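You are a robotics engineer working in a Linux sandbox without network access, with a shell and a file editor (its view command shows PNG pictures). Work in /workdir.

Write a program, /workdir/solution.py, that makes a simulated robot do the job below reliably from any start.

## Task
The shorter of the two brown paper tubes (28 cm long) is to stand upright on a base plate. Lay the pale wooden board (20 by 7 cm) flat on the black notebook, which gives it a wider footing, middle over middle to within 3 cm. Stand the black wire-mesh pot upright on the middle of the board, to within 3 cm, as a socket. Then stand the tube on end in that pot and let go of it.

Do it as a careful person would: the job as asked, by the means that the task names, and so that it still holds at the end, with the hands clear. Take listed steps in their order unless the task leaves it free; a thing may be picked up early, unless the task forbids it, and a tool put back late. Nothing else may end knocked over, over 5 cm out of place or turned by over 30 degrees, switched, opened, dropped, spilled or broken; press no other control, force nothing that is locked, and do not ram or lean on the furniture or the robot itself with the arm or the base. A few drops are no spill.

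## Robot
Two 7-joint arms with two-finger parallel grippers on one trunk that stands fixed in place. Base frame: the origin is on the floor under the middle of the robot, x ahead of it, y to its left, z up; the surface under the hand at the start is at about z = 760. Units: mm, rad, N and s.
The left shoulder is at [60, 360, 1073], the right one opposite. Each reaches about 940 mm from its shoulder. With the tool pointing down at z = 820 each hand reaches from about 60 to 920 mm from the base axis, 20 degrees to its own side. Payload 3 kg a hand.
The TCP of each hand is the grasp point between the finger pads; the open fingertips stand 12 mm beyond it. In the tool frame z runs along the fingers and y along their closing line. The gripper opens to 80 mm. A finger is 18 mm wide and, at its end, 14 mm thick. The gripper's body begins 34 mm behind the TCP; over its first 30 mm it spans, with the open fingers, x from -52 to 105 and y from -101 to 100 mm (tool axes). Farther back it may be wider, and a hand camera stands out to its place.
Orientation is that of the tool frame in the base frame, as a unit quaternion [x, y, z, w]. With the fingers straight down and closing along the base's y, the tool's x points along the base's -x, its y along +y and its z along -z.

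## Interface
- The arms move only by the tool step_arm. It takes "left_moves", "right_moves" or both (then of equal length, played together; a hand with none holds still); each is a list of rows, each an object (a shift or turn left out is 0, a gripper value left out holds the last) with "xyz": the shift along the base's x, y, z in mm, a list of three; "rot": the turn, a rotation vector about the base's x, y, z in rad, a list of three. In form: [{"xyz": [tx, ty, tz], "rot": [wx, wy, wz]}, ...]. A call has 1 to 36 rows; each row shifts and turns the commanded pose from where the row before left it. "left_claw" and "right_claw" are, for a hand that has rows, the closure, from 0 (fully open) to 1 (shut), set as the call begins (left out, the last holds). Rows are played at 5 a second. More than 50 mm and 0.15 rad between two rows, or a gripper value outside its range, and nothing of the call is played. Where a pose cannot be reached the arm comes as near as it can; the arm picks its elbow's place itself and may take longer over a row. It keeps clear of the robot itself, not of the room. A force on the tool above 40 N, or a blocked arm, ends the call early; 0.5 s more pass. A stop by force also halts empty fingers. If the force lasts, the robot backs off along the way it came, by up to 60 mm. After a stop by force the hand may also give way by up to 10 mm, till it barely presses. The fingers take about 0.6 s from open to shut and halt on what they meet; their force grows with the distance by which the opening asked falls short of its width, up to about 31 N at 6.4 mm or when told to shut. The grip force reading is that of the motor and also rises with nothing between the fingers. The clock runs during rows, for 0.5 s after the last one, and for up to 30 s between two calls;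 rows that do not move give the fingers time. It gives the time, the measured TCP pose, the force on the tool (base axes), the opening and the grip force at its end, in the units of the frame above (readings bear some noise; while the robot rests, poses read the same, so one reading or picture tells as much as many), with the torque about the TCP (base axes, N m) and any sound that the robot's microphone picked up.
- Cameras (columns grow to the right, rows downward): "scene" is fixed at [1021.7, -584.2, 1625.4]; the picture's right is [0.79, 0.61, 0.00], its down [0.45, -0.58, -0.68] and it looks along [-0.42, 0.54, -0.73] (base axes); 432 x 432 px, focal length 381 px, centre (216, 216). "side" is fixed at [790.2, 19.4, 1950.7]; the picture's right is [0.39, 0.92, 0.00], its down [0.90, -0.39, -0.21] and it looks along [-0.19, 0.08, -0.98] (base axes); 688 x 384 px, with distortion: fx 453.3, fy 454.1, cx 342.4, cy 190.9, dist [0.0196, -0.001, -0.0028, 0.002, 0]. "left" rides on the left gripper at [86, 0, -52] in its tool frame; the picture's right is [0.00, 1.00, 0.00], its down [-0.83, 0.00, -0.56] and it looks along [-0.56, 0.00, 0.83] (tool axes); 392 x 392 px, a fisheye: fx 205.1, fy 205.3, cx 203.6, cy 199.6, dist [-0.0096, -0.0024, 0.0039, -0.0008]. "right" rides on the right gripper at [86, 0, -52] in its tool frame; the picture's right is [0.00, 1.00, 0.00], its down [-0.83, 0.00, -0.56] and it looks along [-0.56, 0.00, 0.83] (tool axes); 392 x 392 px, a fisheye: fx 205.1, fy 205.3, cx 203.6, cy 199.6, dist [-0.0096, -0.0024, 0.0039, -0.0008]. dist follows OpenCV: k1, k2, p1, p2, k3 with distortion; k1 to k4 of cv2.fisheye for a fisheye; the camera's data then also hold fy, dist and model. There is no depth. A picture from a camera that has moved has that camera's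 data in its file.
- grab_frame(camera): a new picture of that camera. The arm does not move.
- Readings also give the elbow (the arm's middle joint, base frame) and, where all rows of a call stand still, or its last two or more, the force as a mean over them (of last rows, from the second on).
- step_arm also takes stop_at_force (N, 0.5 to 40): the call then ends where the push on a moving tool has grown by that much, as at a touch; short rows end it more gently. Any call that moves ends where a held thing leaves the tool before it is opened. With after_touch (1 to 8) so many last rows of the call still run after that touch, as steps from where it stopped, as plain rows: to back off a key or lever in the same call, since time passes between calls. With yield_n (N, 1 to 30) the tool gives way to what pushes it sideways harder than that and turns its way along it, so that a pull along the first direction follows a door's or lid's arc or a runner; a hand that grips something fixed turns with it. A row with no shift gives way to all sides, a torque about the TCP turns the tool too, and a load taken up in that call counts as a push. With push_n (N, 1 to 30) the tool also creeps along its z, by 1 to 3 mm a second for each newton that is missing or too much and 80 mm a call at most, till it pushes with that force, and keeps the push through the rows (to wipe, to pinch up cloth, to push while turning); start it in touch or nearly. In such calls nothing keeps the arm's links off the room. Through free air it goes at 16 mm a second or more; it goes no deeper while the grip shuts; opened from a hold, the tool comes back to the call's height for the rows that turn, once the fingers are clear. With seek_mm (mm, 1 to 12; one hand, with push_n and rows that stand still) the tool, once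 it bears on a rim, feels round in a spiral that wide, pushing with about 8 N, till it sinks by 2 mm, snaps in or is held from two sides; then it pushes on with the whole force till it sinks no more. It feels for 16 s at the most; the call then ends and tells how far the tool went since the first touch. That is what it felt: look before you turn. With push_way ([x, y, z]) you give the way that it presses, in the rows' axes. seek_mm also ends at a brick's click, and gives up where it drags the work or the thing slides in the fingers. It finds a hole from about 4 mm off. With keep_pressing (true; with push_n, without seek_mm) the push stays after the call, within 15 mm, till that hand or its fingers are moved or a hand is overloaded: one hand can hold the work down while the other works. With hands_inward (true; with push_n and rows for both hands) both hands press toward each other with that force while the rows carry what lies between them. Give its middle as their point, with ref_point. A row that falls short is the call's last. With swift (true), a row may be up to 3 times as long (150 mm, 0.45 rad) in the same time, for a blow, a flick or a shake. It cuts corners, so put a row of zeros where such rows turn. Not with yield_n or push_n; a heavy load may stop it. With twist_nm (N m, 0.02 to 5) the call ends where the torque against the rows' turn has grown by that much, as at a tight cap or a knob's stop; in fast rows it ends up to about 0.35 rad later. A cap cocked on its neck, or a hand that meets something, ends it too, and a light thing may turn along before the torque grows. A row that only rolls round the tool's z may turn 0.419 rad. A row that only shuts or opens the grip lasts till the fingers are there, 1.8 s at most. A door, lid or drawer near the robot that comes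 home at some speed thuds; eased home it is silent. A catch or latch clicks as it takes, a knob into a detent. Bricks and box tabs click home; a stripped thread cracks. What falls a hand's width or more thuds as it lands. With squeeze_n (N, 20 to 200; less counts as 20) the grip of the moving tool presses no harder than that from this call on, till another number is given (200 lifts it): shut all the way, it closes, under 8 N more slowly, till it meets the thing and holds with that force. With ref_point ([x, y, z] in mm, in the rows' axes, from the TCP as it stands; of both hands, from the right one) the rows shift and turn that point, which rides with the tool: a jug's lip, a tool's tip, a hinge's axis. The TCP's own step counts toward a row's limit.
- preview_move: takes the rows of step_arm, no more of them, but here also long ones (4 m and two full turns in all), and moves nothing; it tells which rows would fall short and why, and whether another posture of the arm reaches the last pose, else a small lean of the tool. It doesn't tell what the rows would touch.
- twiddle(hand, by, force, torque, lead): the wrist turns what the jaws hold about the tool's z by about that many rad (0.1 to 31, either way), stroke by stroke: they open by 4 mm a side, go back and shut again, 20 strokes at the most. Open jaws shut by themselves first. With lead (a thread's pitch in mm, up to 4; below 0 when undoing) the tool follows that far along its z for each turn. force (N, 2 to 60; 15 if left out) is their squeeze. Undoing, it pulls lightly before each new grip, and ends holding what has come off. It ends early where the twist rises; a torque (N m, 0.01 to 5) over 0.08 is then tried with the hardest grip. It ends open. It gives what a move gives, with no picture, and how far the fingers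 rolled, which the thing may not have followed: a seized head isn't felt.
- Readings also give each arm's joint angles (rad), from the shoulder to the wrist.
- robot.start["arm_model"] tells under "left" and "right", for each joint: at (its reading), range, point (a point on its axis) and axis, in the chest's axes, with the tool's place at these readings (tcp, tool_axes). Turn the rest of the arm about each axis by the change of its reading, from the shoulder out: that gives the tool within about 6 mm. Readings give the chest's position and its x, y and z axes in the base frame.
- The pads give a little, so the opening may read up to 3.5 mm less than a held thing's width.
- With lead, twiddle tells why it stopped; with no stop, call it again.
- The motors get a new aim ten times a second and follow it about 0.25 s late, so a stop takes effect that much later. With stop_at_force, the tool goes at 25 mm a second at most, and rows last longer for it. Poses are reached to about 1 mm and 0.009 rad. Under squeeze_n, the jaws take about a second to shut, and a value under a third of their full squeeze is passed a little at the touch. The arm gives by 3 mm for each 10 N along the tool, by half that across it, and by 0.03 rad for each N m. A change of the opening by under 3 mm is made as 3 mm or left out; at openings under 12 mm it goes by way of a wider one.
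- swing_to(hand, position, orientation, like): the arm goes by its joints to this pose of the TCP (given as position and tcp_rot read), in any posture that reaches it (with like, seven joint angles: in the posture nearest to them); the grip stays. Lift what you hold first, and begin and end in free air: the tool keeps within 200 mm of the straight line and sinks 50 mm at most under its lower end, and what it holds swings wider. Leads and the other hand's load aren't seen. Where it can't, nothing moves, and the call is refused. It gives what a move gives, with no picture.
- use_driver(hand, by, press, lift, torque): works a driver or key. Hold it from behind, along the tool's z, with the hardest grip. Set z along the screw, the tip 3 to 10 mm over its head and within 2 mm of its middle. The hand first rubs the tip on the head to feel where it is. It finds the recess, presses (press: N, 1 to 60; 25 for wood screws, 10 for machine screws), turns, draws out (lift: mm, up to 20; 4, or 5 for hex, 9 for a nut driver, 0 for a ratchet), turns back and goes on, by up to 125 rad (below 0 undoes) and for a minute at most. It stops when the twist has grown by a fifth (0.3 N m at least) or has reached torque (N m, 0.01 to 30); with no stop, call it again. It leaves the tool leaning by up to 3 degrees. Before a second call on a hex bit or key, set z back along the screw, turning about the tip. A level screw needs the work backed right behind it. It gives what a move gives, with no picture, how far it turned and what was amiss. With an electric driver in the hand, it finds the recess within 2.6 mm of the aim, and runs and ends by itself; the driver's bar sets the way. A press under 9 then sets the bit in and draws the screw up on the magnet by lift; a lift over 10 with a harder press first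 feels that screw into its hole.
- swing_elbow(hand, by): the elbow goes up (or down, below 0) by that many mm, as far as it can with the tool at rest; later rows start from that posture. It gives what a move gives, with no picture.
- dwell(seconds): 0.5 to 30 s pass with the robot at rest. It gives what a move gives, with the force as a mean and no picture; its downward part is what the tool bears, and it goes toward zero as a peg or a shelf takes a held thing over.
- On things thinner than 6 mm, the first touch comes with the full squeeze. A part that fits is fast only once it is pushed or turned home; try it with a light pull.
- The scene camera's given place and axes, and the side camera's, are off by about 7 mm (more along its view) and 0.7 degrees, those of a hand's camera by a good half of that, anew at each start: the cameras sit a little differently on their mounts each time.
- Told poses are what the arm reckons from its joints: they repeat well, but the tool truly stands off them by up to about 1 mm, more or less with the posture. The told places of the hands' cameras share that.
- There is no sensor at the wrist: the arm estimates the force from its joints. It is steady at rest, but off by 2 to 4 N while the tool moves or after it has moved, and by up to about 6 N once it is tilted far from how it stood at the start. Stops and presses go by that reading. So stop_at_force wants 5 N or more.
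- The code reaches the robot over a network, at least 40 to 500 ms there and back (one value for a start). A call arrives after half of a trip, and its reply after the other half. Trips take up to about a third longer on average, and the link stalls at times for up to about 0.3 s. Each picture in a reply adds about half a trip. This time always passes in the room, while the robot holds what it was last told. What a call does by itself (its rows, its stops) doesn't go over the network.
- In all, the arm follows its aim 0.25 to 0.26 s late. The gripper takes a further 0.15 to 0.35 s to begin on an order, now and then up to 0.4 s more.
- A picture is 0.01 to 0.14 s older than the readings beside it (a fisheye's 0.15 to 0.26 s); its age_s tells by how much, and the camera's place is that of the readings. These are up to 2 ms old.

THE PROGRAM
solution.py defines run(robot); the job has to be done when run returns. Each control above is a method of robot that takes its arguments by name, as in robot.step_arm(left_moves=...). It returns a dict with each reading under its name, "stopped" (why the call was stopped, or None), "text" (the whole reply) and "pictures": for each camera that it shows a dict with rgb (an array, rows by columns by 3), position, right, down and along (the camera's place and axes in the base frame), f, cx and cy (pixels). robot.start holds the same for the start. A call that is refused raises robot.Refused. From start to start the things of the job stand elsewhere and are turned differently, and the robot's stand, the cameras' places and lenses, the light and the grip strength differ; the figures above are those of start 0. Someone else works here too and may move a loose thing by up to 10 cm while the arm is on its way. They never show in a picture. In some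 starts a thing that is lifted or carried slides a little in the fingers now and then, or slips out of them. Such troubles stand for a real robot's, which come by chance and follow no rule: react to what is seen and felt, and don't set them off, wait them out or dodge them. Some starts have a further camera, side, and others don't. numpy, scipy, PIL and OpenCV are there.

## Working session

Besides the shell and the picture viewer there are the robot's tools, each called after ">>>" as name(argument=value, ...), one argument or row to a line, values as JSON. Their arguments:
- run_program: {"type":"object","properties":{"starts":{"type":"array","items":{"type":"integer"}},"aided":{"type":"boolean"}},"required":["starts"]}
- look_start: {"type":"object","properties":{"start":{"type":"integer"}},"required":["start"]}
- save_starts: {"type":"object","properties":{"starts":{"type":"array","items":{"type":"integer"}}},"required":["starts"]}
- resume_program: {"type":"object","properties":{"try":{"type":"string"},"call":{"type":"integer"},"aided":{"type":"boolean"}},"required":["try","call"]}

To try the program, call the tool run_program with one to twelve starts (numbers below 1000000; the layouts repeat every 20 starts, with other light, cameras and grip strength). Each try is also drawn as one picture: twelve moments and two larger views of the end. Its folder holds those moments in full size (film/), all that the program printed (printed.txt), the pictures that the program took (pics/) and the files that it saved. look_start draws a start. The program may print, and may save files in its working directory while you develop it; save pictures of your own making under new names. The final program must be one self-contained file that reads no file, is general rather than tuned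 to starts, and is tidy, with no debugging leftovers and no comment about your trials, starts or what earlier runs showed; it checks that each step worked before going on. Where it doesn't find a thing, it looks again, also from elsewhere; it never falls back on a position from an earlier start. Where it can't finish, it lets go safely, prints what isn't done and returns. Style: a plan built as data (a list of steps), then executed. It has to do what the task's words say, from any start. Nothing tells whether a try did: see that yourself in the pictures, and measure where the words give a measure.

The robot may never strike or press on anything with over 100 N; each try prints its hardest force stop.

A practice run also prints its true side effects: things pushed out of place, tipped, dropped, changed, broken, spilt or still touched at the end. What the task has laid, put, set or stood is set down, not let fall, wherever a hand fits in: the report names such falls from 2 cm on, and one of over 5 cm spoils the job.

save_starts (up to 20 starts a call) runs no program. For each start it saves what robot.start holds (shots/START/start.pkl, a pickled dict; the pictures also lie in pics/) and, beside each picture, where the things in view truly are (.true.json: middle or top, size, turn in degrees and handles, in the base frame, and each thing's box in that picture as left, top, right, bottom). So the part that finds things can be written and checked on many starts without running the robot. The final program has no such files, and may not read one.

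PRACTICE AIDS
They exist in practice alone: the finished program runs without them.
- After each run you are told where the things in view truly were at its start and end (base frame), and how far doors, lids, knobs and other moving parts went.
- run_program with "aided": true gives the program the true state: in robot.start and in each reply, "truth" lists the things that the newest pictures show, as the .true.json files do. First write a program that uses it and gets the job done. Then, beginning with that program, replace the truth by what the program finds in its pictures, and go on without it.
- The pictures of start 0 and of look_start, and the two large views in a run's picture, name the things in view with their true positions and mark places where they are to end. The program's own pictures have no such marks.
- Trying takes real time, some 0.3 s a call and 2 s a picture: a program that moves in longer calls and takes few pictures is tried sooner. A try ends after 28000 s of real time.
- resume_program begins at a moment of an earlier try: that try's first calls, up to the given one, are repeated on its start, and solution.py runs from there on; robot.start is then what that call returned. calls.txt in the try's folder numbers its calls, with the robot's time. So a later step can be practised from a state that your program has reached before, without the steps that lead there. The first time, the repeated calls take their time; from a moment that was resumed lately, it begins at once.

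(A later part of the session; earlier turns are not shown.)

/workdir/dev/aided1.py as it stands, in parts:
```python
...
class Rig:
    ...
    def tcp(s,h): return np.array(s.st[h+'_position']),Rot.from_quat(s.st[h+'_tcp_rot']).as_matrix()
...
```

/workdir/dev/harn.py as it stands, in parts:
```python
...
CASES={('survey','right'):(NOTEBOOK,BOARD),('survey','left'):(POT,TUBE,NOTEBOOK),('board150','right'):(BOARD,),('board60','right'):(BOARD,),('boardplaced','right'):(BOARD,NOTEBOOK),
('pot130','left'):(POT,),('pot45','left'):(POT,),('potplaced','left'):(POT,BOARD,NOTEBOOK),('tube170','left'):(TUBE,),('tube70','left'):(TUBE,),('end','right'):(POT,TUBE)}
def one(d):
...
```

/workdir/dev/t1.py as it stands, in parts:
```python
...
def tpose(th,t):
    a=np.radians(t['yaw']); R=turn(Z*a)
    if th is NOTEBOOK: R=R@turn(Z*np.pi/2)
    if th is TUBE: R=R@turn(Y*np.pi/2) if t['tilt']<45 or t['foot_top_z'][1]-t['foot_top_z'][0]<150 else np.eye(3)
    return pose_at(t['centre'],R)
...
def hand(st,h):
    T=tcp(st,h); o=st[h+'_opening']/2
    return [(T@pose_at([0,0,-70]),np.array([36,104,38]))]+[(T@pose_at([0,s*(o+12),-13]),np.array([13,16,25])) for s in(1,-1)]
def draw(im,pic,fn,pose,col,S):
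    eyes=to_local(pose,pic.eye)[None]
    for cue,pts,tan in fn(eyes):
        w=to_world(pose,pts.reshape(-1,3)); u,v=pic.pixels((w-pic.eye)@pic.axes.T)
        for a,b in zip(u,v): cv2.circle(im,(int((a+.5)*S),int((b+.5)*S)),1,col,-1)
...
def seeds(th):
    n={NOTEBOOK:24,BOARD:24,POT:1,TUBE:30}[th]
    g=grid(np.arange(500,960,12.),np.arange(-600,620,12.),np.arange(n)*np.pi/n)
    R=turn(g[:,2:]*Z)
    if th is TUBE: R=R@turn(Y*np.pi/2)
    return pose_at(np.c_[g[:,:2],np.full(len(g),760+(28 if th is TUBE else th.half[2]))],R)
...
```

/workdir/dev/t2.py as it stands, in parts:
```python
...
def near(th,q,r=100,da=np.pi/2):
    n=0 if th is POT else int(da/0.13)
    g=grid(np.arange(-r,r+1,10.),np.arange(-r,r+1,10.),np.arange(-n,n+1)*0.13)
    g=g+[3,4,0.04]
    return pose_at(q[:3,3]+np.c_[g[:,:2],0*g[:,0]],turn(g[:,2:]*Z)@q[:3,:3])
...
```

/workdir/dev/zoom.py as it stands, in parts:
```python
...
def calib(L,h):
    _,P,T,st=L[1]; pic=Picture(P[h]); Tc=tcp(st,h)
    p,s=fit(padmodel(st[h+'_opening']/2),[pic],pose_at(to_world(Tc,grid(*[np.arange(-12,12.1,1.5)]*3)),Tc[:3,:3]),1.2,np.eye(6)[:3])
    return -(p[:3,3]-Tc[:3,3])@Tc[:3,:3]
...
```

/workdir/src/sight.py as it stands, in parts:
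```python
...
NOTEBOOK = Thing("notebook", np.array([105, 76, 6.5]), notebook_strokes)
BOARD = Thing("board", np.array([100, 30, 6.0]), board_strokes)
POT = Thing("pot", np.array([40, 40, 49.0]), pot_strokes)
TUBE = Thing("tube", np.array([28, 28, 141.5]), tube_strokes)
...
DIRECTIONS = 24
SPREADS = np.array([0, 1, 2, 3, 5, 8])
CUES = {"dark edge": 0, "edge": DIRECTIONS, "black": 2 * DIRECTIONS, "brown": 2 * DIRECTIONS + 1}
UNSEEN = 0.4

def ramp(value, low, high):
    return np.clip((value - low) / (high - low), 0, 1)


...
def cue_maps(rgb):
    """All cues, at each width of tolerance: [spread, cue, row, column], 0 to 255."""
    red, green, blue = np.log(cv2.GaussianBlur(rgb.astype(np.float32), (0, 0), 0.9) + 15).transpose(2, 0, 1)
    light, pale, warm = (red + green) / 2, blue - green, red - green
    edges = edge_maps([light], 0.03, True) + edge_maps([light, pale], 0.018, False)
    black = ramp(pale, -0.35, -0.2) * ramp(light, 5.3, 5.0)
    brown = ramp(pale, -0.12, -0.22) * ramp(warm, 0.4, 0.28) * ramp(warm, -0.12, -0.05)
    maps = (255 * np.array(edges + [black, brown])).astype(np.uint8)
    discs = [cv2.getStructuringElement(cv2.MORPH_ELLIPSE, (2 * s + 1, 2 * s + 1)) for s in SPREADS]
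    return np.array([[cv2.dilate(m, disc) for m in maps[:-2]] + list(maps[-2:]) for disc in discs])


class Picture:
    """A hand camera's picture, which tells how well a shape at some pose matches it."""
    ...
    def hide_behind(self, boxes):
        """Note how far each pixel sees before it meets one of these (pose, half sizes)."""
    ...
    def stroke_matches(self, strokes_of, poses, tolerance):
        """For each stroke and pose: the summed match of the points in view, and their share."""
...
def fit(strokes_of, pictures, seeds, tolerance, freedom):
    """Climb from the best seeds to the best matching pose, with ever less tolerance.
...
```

View /workdir/view/a.png

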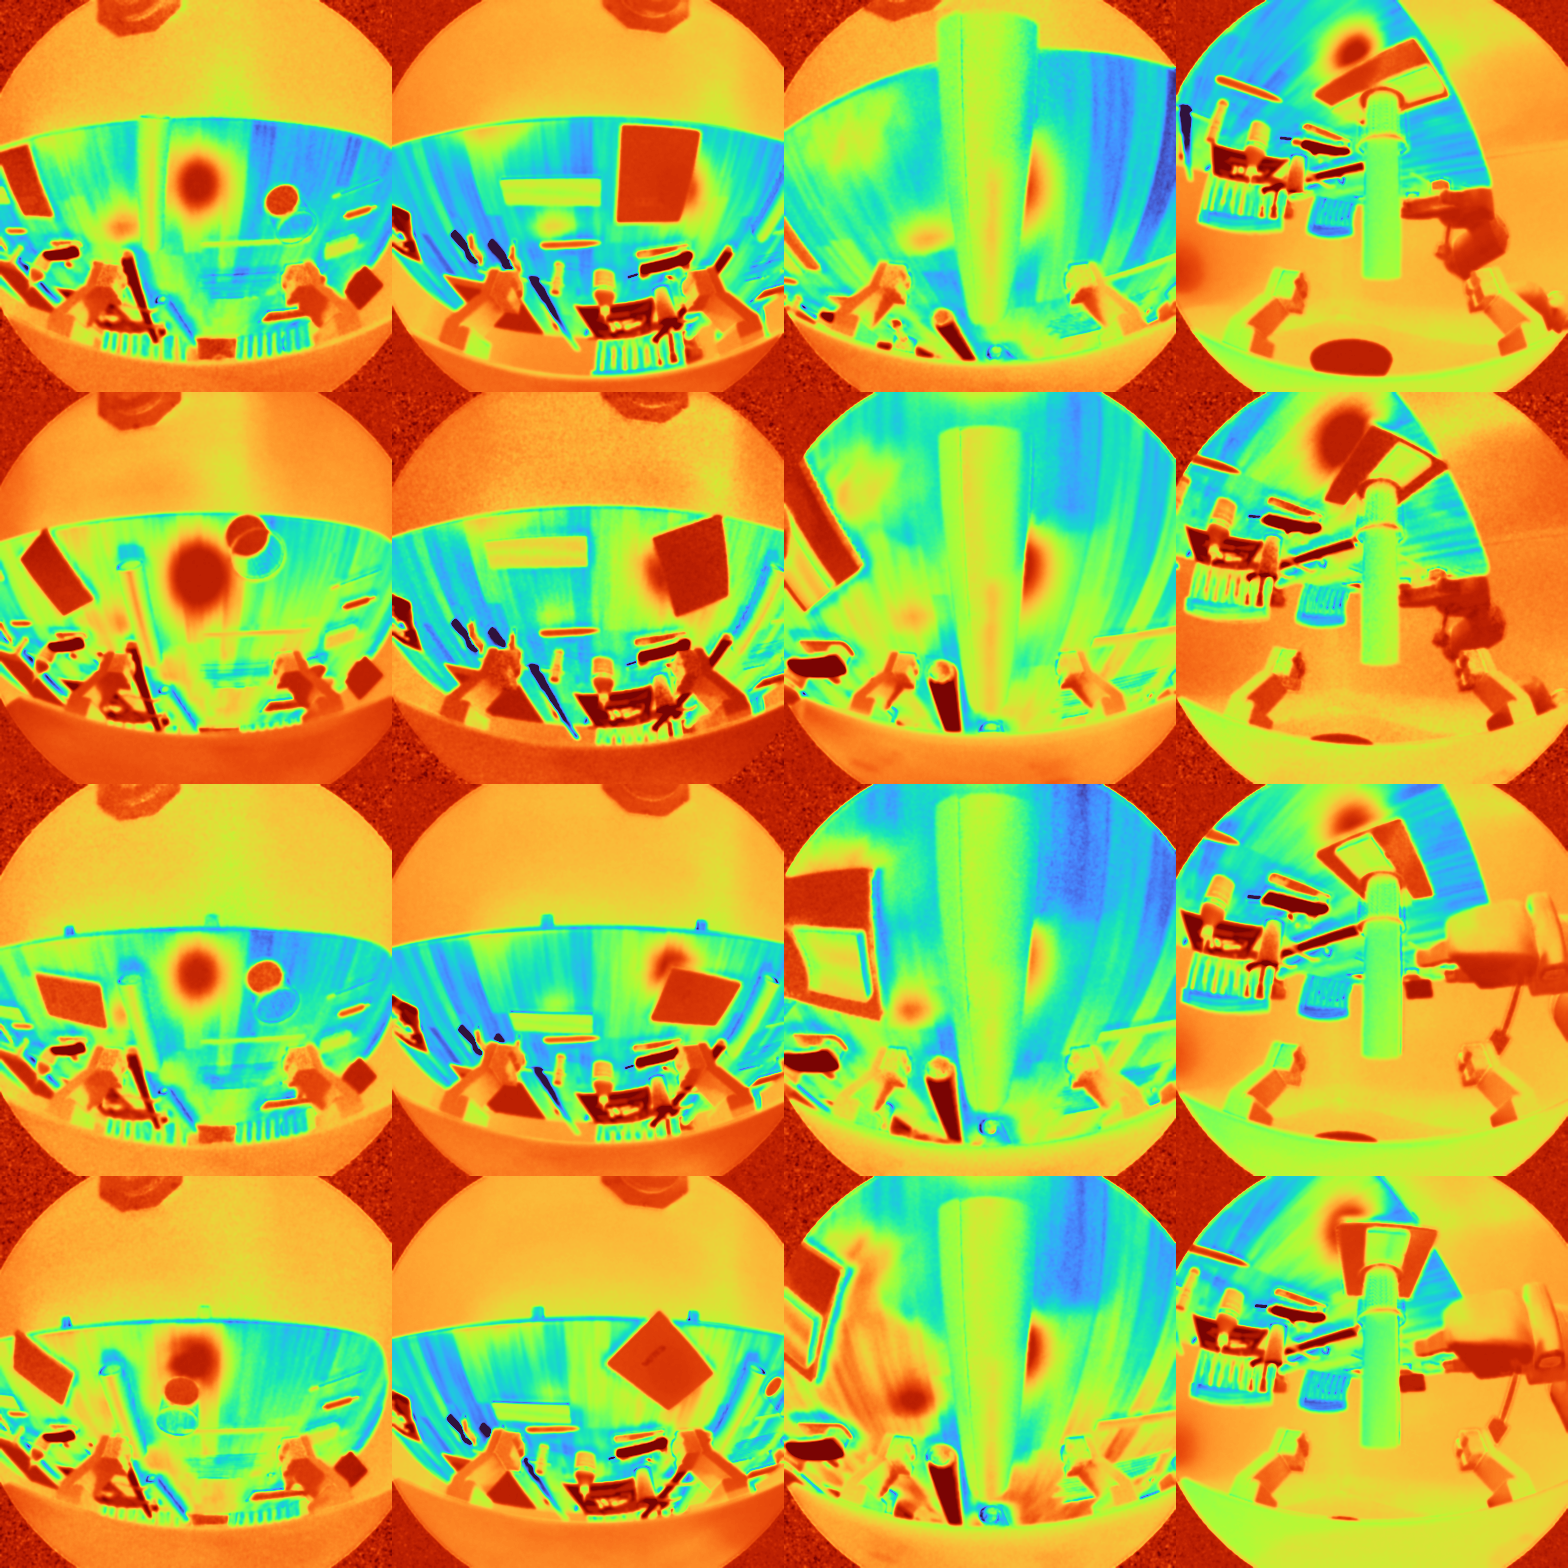

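```bash
cd /workdir && cat > dev/var.py <<'EOF'
import sys,os; sys.path.insert(0,'dev')
import harn
from harn import *
def make(faint=0.018,step=0,low=None,wl=1.0,warmw=0,sig=0.9,pw=4,dfaint=0.03):
    def edge_maps(channels, faint, signed,step=0):
        dx, dy = (np.array([cv2.Sobel(c, -1, *order, scale=1 / 8) for c in channels]) for order in ((1, 0), (0, 1)))
        size = np.sqrt((dx ** 2 + dy ** 2).sum(0)) + 1e-6
        sharp = cv2.morphologyEx(size, cv2.MORPH_TOPHAT, np.ones((11, 11)))
        if step:
            wide=np.sqrt(sum(cv2.GaussianBlur(c,(0,0),step)**2 for c in [*dx,*dy]))
            sharp=np.minimum(sharp,wide*np.hypot(step,1.3)/1.3*1.1)
        strength = sharp ** 2 / (sharp ** 2 + faint ** 2) * (size / cv2.dilate(size, np.ones((3, 3)))) ** 3
        maps = []
        for angle in np.arange(DIRECTIONS) * 2 * np.pi / DIRECTIONS:
            slope = dx * np.float32(np.cos(angle)) + dy * np.float32(np.sin(angle))
            share = ((np.maximum(slope, 0) if signed else slope) ** 2).sum(0) / size ** 2
            maps.append(strength * share ** pw)
        return maps
    def cue_maps(rgb):
        red, green, blue = np.log(cv2.GaussianBlur(rgb.astype(np.float32), (0, 0), sig) + 15).transpose(2, 0, 1)
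        light, pale, warm = (red + green) / 2, blue - green, red - green
        edges = edge_maps([light], dfaint, True) + edge_maps([light*wl, pale]+([warm*warmw] if warmw else []), faint, False,step)
        black = ramp(pale, -0.35, -0.2) * ramp(light, 5.3, 5.0)
        brown = ramp(pale, -0.12, -0.22) * ramp(warm, 0.4, 0.28) * ramp(warm, -0.12, -0.05)
        if low: brown=brown*ramp(pale,*low)
        maps = (255 * np.array(edges + [black, brown])).astype(np.uint8)
        discs = [cv2.getStructuringElement(cv2.MORPH_ELLIPSE, (2 * s + 1, 2 * s + 1)) for s in SPREADS]
        return np.array([[cv2.dilate(m, disc) for m in maps[:-2]] + list(maps[-2:]) for disc in discs])
    return cue_maps
harn.CASES={('survey','right'):(BOARD,),('survey','left'):(TUBE,),('board60','right'):(BOARD,),('potplaced','left'):(BOARD,),('tube170','left'):(TUBE,),('tube70','left'):(TUBE,),('end','right'):(TUBE,)}
cv2.setNumThreads(1)
for a in sys.argv[1:]:
    kw=eval('dict(%s)'%a); sight.UNSEEN=kw.pop('un',0.4); sight.cue_maps=make(**kw)
    with Pool(2) as p: R=sum(p.map(one,'023456'),[])
    G={}
    for r in R: G.setdefault(r[:3],[]).append(r[4:6])
    print('%-40s'%a,' | '.join('%.2f %.2f %.2f'%(np.min(v,0)[0],np.max(v,0)[1],np.mean(v,0)@[1,-1]) for v in G.values()),flush=True)
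EOF
export OMP_NUM_THREADS=1 OPENBLAS_NUM_THREADS=1; time python3 dev/var.py "" "un=0.25" "un=0.25,step=2" "un=0.25,step=2,faint=0.012" "un=0.25,faint=0.012" "un=0.25,low=(-0.85,-0.65)" "un=0.25,wl=2" "un=0.25,wl=1.5,warmw=2" "un=0.25,pw=10" "un=0.25,sig=1.3,faint=0.012" "un=0.25,sig=0.6"
```

```text
                                         0.84 0.66 0.27 | 0.66 0.60 0.16 | 0.84 0.65 0.28 | 0.64 0.55 0.15 | 0.62 0.59 0.16 | 0.52 0.62 0.05 | 0.70 0.54 0.22
un=0.25                                  0.84 0.66 0.26 | 0.66 0.56 0.18 | 0.84 0.61 0.33 | 0.55 0.51 0.13 | 0.61 0.55 0.20 | 0.52 0.55 0.13 | 0.66 0.52 0.19
un=0.25,step=2                           0.84 0.66 0.26 | 0.66 0.56 0.18 | 0.84 0.60 0.33 | 0.55 0.51 0.14 | 0.61 0.55 0.20 | 0.52 0.55 0.14 | 0.66 0.50 0.20
un=0.25,step=2,faint=0.012               0.87 0.70 0.24 | 0.69 0.60 0.17 | 0.88 0.63 0.33 | 0.55 0.52 0.13 | 0.63 0.54 0.21 | 0.58 0.59 0.15 | 0.68 0.55 0.18
un=0.25,faint=0.012                      0.87 0.70 0.25 | 0.69 0.60 0.17 | 0.88 0.64 0.33 | 0.56 0.52 0.13 | 0.63 0.58 0.21 | 0.58 0.59 0.15 | 0.68 0.58 0.18
un=0.25,low=(-0.85,-0.65)                0.84 0.63 0.27 | 0.66 0.56 0.19 | 0.84 0.52 0.39 | 0.55 0.48 0.15 | 0.61 0.54 0.20 | 0.52 0.53 0.14 | 0.66 0.51 0.21
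un=0.25,wl=2                             0.84 0.67 0.25 | 0.70 0.56 0.19 | 0.86 0.62 0.32 | 0.56 0.53 0.13 | 0.62 0.55 0.19 | 0.57 0.55 0.13 | 0.66 0.52 0.20
un=0.25,wl=1.5,warmw=2                   0.84 0.67 0.23 | 0.66 0.56 0.18 | 0.85 0.61 0.33 | 0.55 0.53 0.13 | 0.62 0.55 0.19 | 0.57 0.55 0.14 | 0.66 0.51 0.20
un=0.25,pw=10                            0.80 0.64 0.26 | 0.60 0.53 0.16 | 0.81 0.59 0.32 | 0.54 0.49 0.15 | 0.52 0.52 0.16 | 0.48 0.53 0.09 | 0.63 0.47 0.23
un=0.25,sig=1.3,faint=0.012              0.85 0.69 0.24 | 0.64 0.58 0.16 | 0.85 0.62 0.32 | 0.55 0.53 0.12 | 0.62 0.58 0.19 | 0.56 0.58 0.12 | 0.68 0.52 0.20
un=0.25,sig=0.6                          0.85 0.66 0.27 | 0.69 0.58 0.18 | 0.87 0.62 0.34 | 0.55 0.51 0.14 | 0.61 0.56 0.20 | 0.55 0.55 0.14 | 0.65 0.54 0.18
real	3m17.730s
user	6m0.582s
sys	0m15.146s
```

```bash
cd /workdir && python3 - <<'EOF'
s=open('src/sight.py').read()
s=s.replace("UNSEEN = 0.4","UNSEEN = 0.3").replace("edge_maps([light, pale], 0.018, False)","edge_maps([1.5 * light, pale], 0.018, False)").replace("(0, 0), 0.9) + 15)","(0, 0), 0.8) + 15)")
s=s.replace("brown = ramp(pale, -0.12, -0.22) *","brown = ramp(pale, -0.9, -0.7) * ramp(pale, -0.12, -0.22) *")
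open('src/sight.py','w').write(s)
EOF
cat > dev/fp.py <<'EOF'
import sys,os; sys.path.insert(0,'dev')
from zoom import *
TH={'b':BOARD,'n':NOTEBOOK,'p':POT,'t':TUBE}; ims=[]
for a in sys.argv[1:]:
    d,tag,h,t=a.split(':'); th=TH[t]
    L=pickle.load(open(glob.glob('runs/00[38]_start'+d)[0]+'/log.pkl','rb')); _,P,T,st=[e for e in L if e[0]==tag][0]
    pic=Picture(P[h],tcp(st,h)[:3,:3]@calib(L,h)); Q={th:tpose(th,T[NM[th]]) for th in NM}
    pic.hide_behind(hand(st,'left')+hand(st,'right')+[(Q[o],o.half) for o in Q if o is not th]); q=Q[th]
    p,s=fit(th.strokes,[pic],near(th,q,5,0.01),4,FLAT)
    S=seeds(th); S=S[np.linalg.norm(S[:,:2,3]-q[:2,3],axis=1)>60]
    p2,s2=fit(th.strokes,[pic],S,9,FLAT)
    m,sh=pic.stroke_matches(th.strokes,np.array([p,p2]),1.5); r=np.round(m/(sh+1e-6),2).T
    print(a,'%.2f %.2f'%(s,s2),r[0],r[1],np.round(sh[:,1],1))
    im=cv2.resize(P[h]['rgb'][...,::-1],None,fx=1.35,fy=1.35); draw(im,pic,th.strokes,p,(0,0,255),1.35); draw(im,pic,th.strokes,p2,(255,0,0),1.35); ims.append(im)
cv2.imwrite('view/a.png',np.vstack([np.hstack(ims[i:i+3]) for i in range(0,len(ims),3)]))
EOF
python3 dev/fp.py 0:survey:right:b 3:survey:right:b 4:survey:left:t 3:survey:left:t 3:tube70:left:t 4:tube70:left:t
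```

```text
0:survey:right:b 0.88 0.65 [0.85 0.95 0.77 0.85 1.  ] [0.92 0.83 0.51 0.19 1.  ] [1. 1. 1. 1. 1.]
3:survey:right:b 0.87 0.62 [0.75 0.96 0.77 0.86 1.  ] [0.95 0.07 0.97 0.7  0.75] [1. 1. 1. 1. 1.]
4:survey:left:t 0.70 0.58 [1.   0.77 0.7  0.93 0.63] [1.   0.8  0.   0.56 0.43] [0.7 0.7 0.  0.8 1. ]
3:survey:left:t 0.70 0.53 [1.   0.62 0.61 0.79 0.53] [0.95 0.84 0.   0.65 0.31] [0.6 0.5 0.  0.7 1. ]
3:tube70:left:t 0.54 0.49 [1.   0.27 0.65 0.83 0.18] [0.97 0.52 0.37 0.43 0.  ] [0.8 0.6 0.7 0.8 0. ]
4:tube70:left:t 0.64 0.54 [1.   0.55 0.75 0.66 0.34] [0.97 0.44 0.42 0.43 0.73] [0.7 0.6 0.1 1.  1. ]
```

View /workdir/view/a.png

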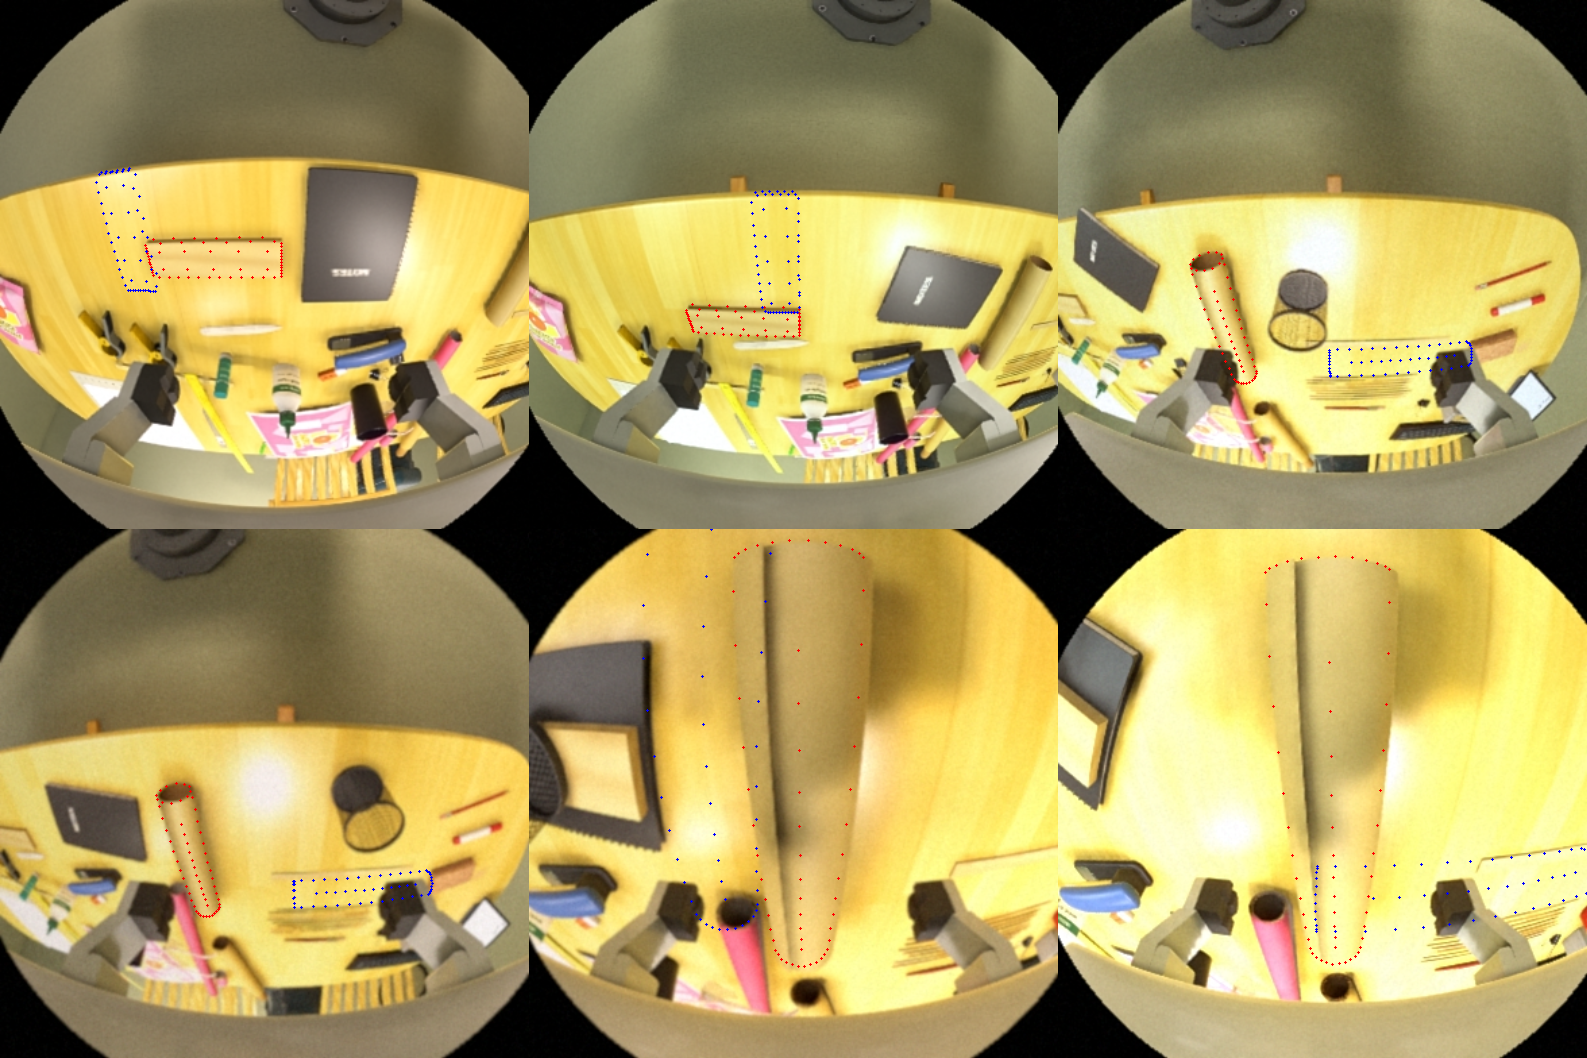

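```bash
cd /workdir && python3 - <<'EOF'
import pickle,numpy as np
for s in (0,5,11,17):
    S=pickle.load(open(f'shots/{s}/start.pkl','rb'))
    print({k:v for k,v in S.items() if 'chest' in k}, S['left_position'],S['right_position'],S['left_opening'])
print(S['arm_model']['left']); print(list(S)); print({k:v for k,v in S['pictures']['left'].items() if k!='rgb'})
EOF
```

```text
{'chest position': [-0.0, -0.1, 1072.9], 'chest axes': [[1.0, 0.0004, 0.0], [-0.0004, 1.0, 0.0], [0.0, 0.0, 1.0]]} [523.6, 244.3, 1091.8] [547.2, -174.7, 1072.0] 80.0
{'chest position': [-0.1, -0.0, 1072.9], 'chest axes': [[1.0, 0.0004, 0.0], [-0.0004, 1.0, 0.0], [0.0, 0.0, 1.0]]} [564.0, 284.7, 1117.2] [622.9, -253.3, 1120.5] 79.9
{'chest position': [-0.0, -0.2, 1072.9], 'chest axes': [[1.0, 0.0004, 0.0], [-0.0004, 1.0, 0.0], [0.0, 0.0, 1.0]]} [532.9, 289.5, 1140.9] [602.4, -236.2, 1109.5] 80.1
{'chest position': [0.2, -0.0, 1073.0], 'chest axes': [[1.0, 0.0, 0.0], [0.0, 1.0, 0.0], [0.0, 0.0, 1.0]]} [460.5, 291.6, 1138.7] [530.6, -196.5, 1083.9] 80.0
{'at': [0.06807, -0.47805, 0.08657, 2.37539, 0.04206, 1.24372, 0.13073], 'range': [[-2.86234, 2.86234], [-1.72788, 1.72788], [-2.86234, 2.86234], [0.10472, 3.03687], [-2.86234, 2.86234], [-0.57596, 3.12414], [-3.64774, 2.07694]], 'point': [[60.0, 360.0, 0.0], [60.0, 360.0, 0.0], [-85.1, 369.9, 280.6], [-12.7, 357.8, 318.4], [373.5, 303.2, 272.8], [373.5, 303.2, 272.8], [460.7, 291.7, 165.7]], 'axis': [[0.0, 0.0, -1.0], [0.068, 0.9977, 0.0], [0.459, -0.0313, -0.8879], [0.1444, 0.9887, 0.0398], [-0.9386, 0.1241, 0.322], [0.1311, 0.9914, 0.0], [0.0007, -0.0001, 1.0]], 'slides': [False, False, False, False, False, False, False], 'tcp': [460.6, 291.7, 65.7], 'tool_axes': [[-1.0, 0.0008, 0.0007], [0.0008, 1.0, 0.0001], [-0.0007, 0.0001, -1.0]]}
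['stopped', 'text', 'time', 'left_position', 'left_tcp_rot', 'left_contact_force', 'left_wrist_torque', 'left_opening', 'left_finger_force', 'left_joint angles', 'left_elbow', 'right_position', 'right_tcp_rot', 'right_contact_force', 'right_wrist_torque', 'right_opening', 'right_finger_force', 'right_joint angles', 'right_elbow', 'chest position', 'chest axes', 'pictures', 'arm_model']
{'position': array([ 373.8,  292.4, 1190.6]), 'right': array([ 3.e-04,  1.e+00, -2.e-03]), 'down': array([0.8271, 0.0009, 0.562 ]), 'along': array([ 0.562 , -0.0018, -0.8271]), 'f': 205.1, 'cx': 203.6, 'cy': 199.6, 'fy': 205.3, 'dist': array([-0.0096, -0.0024,  0.0039, -0.0008]), 'model': 'fisheye', 'age_s': 0.257}
```

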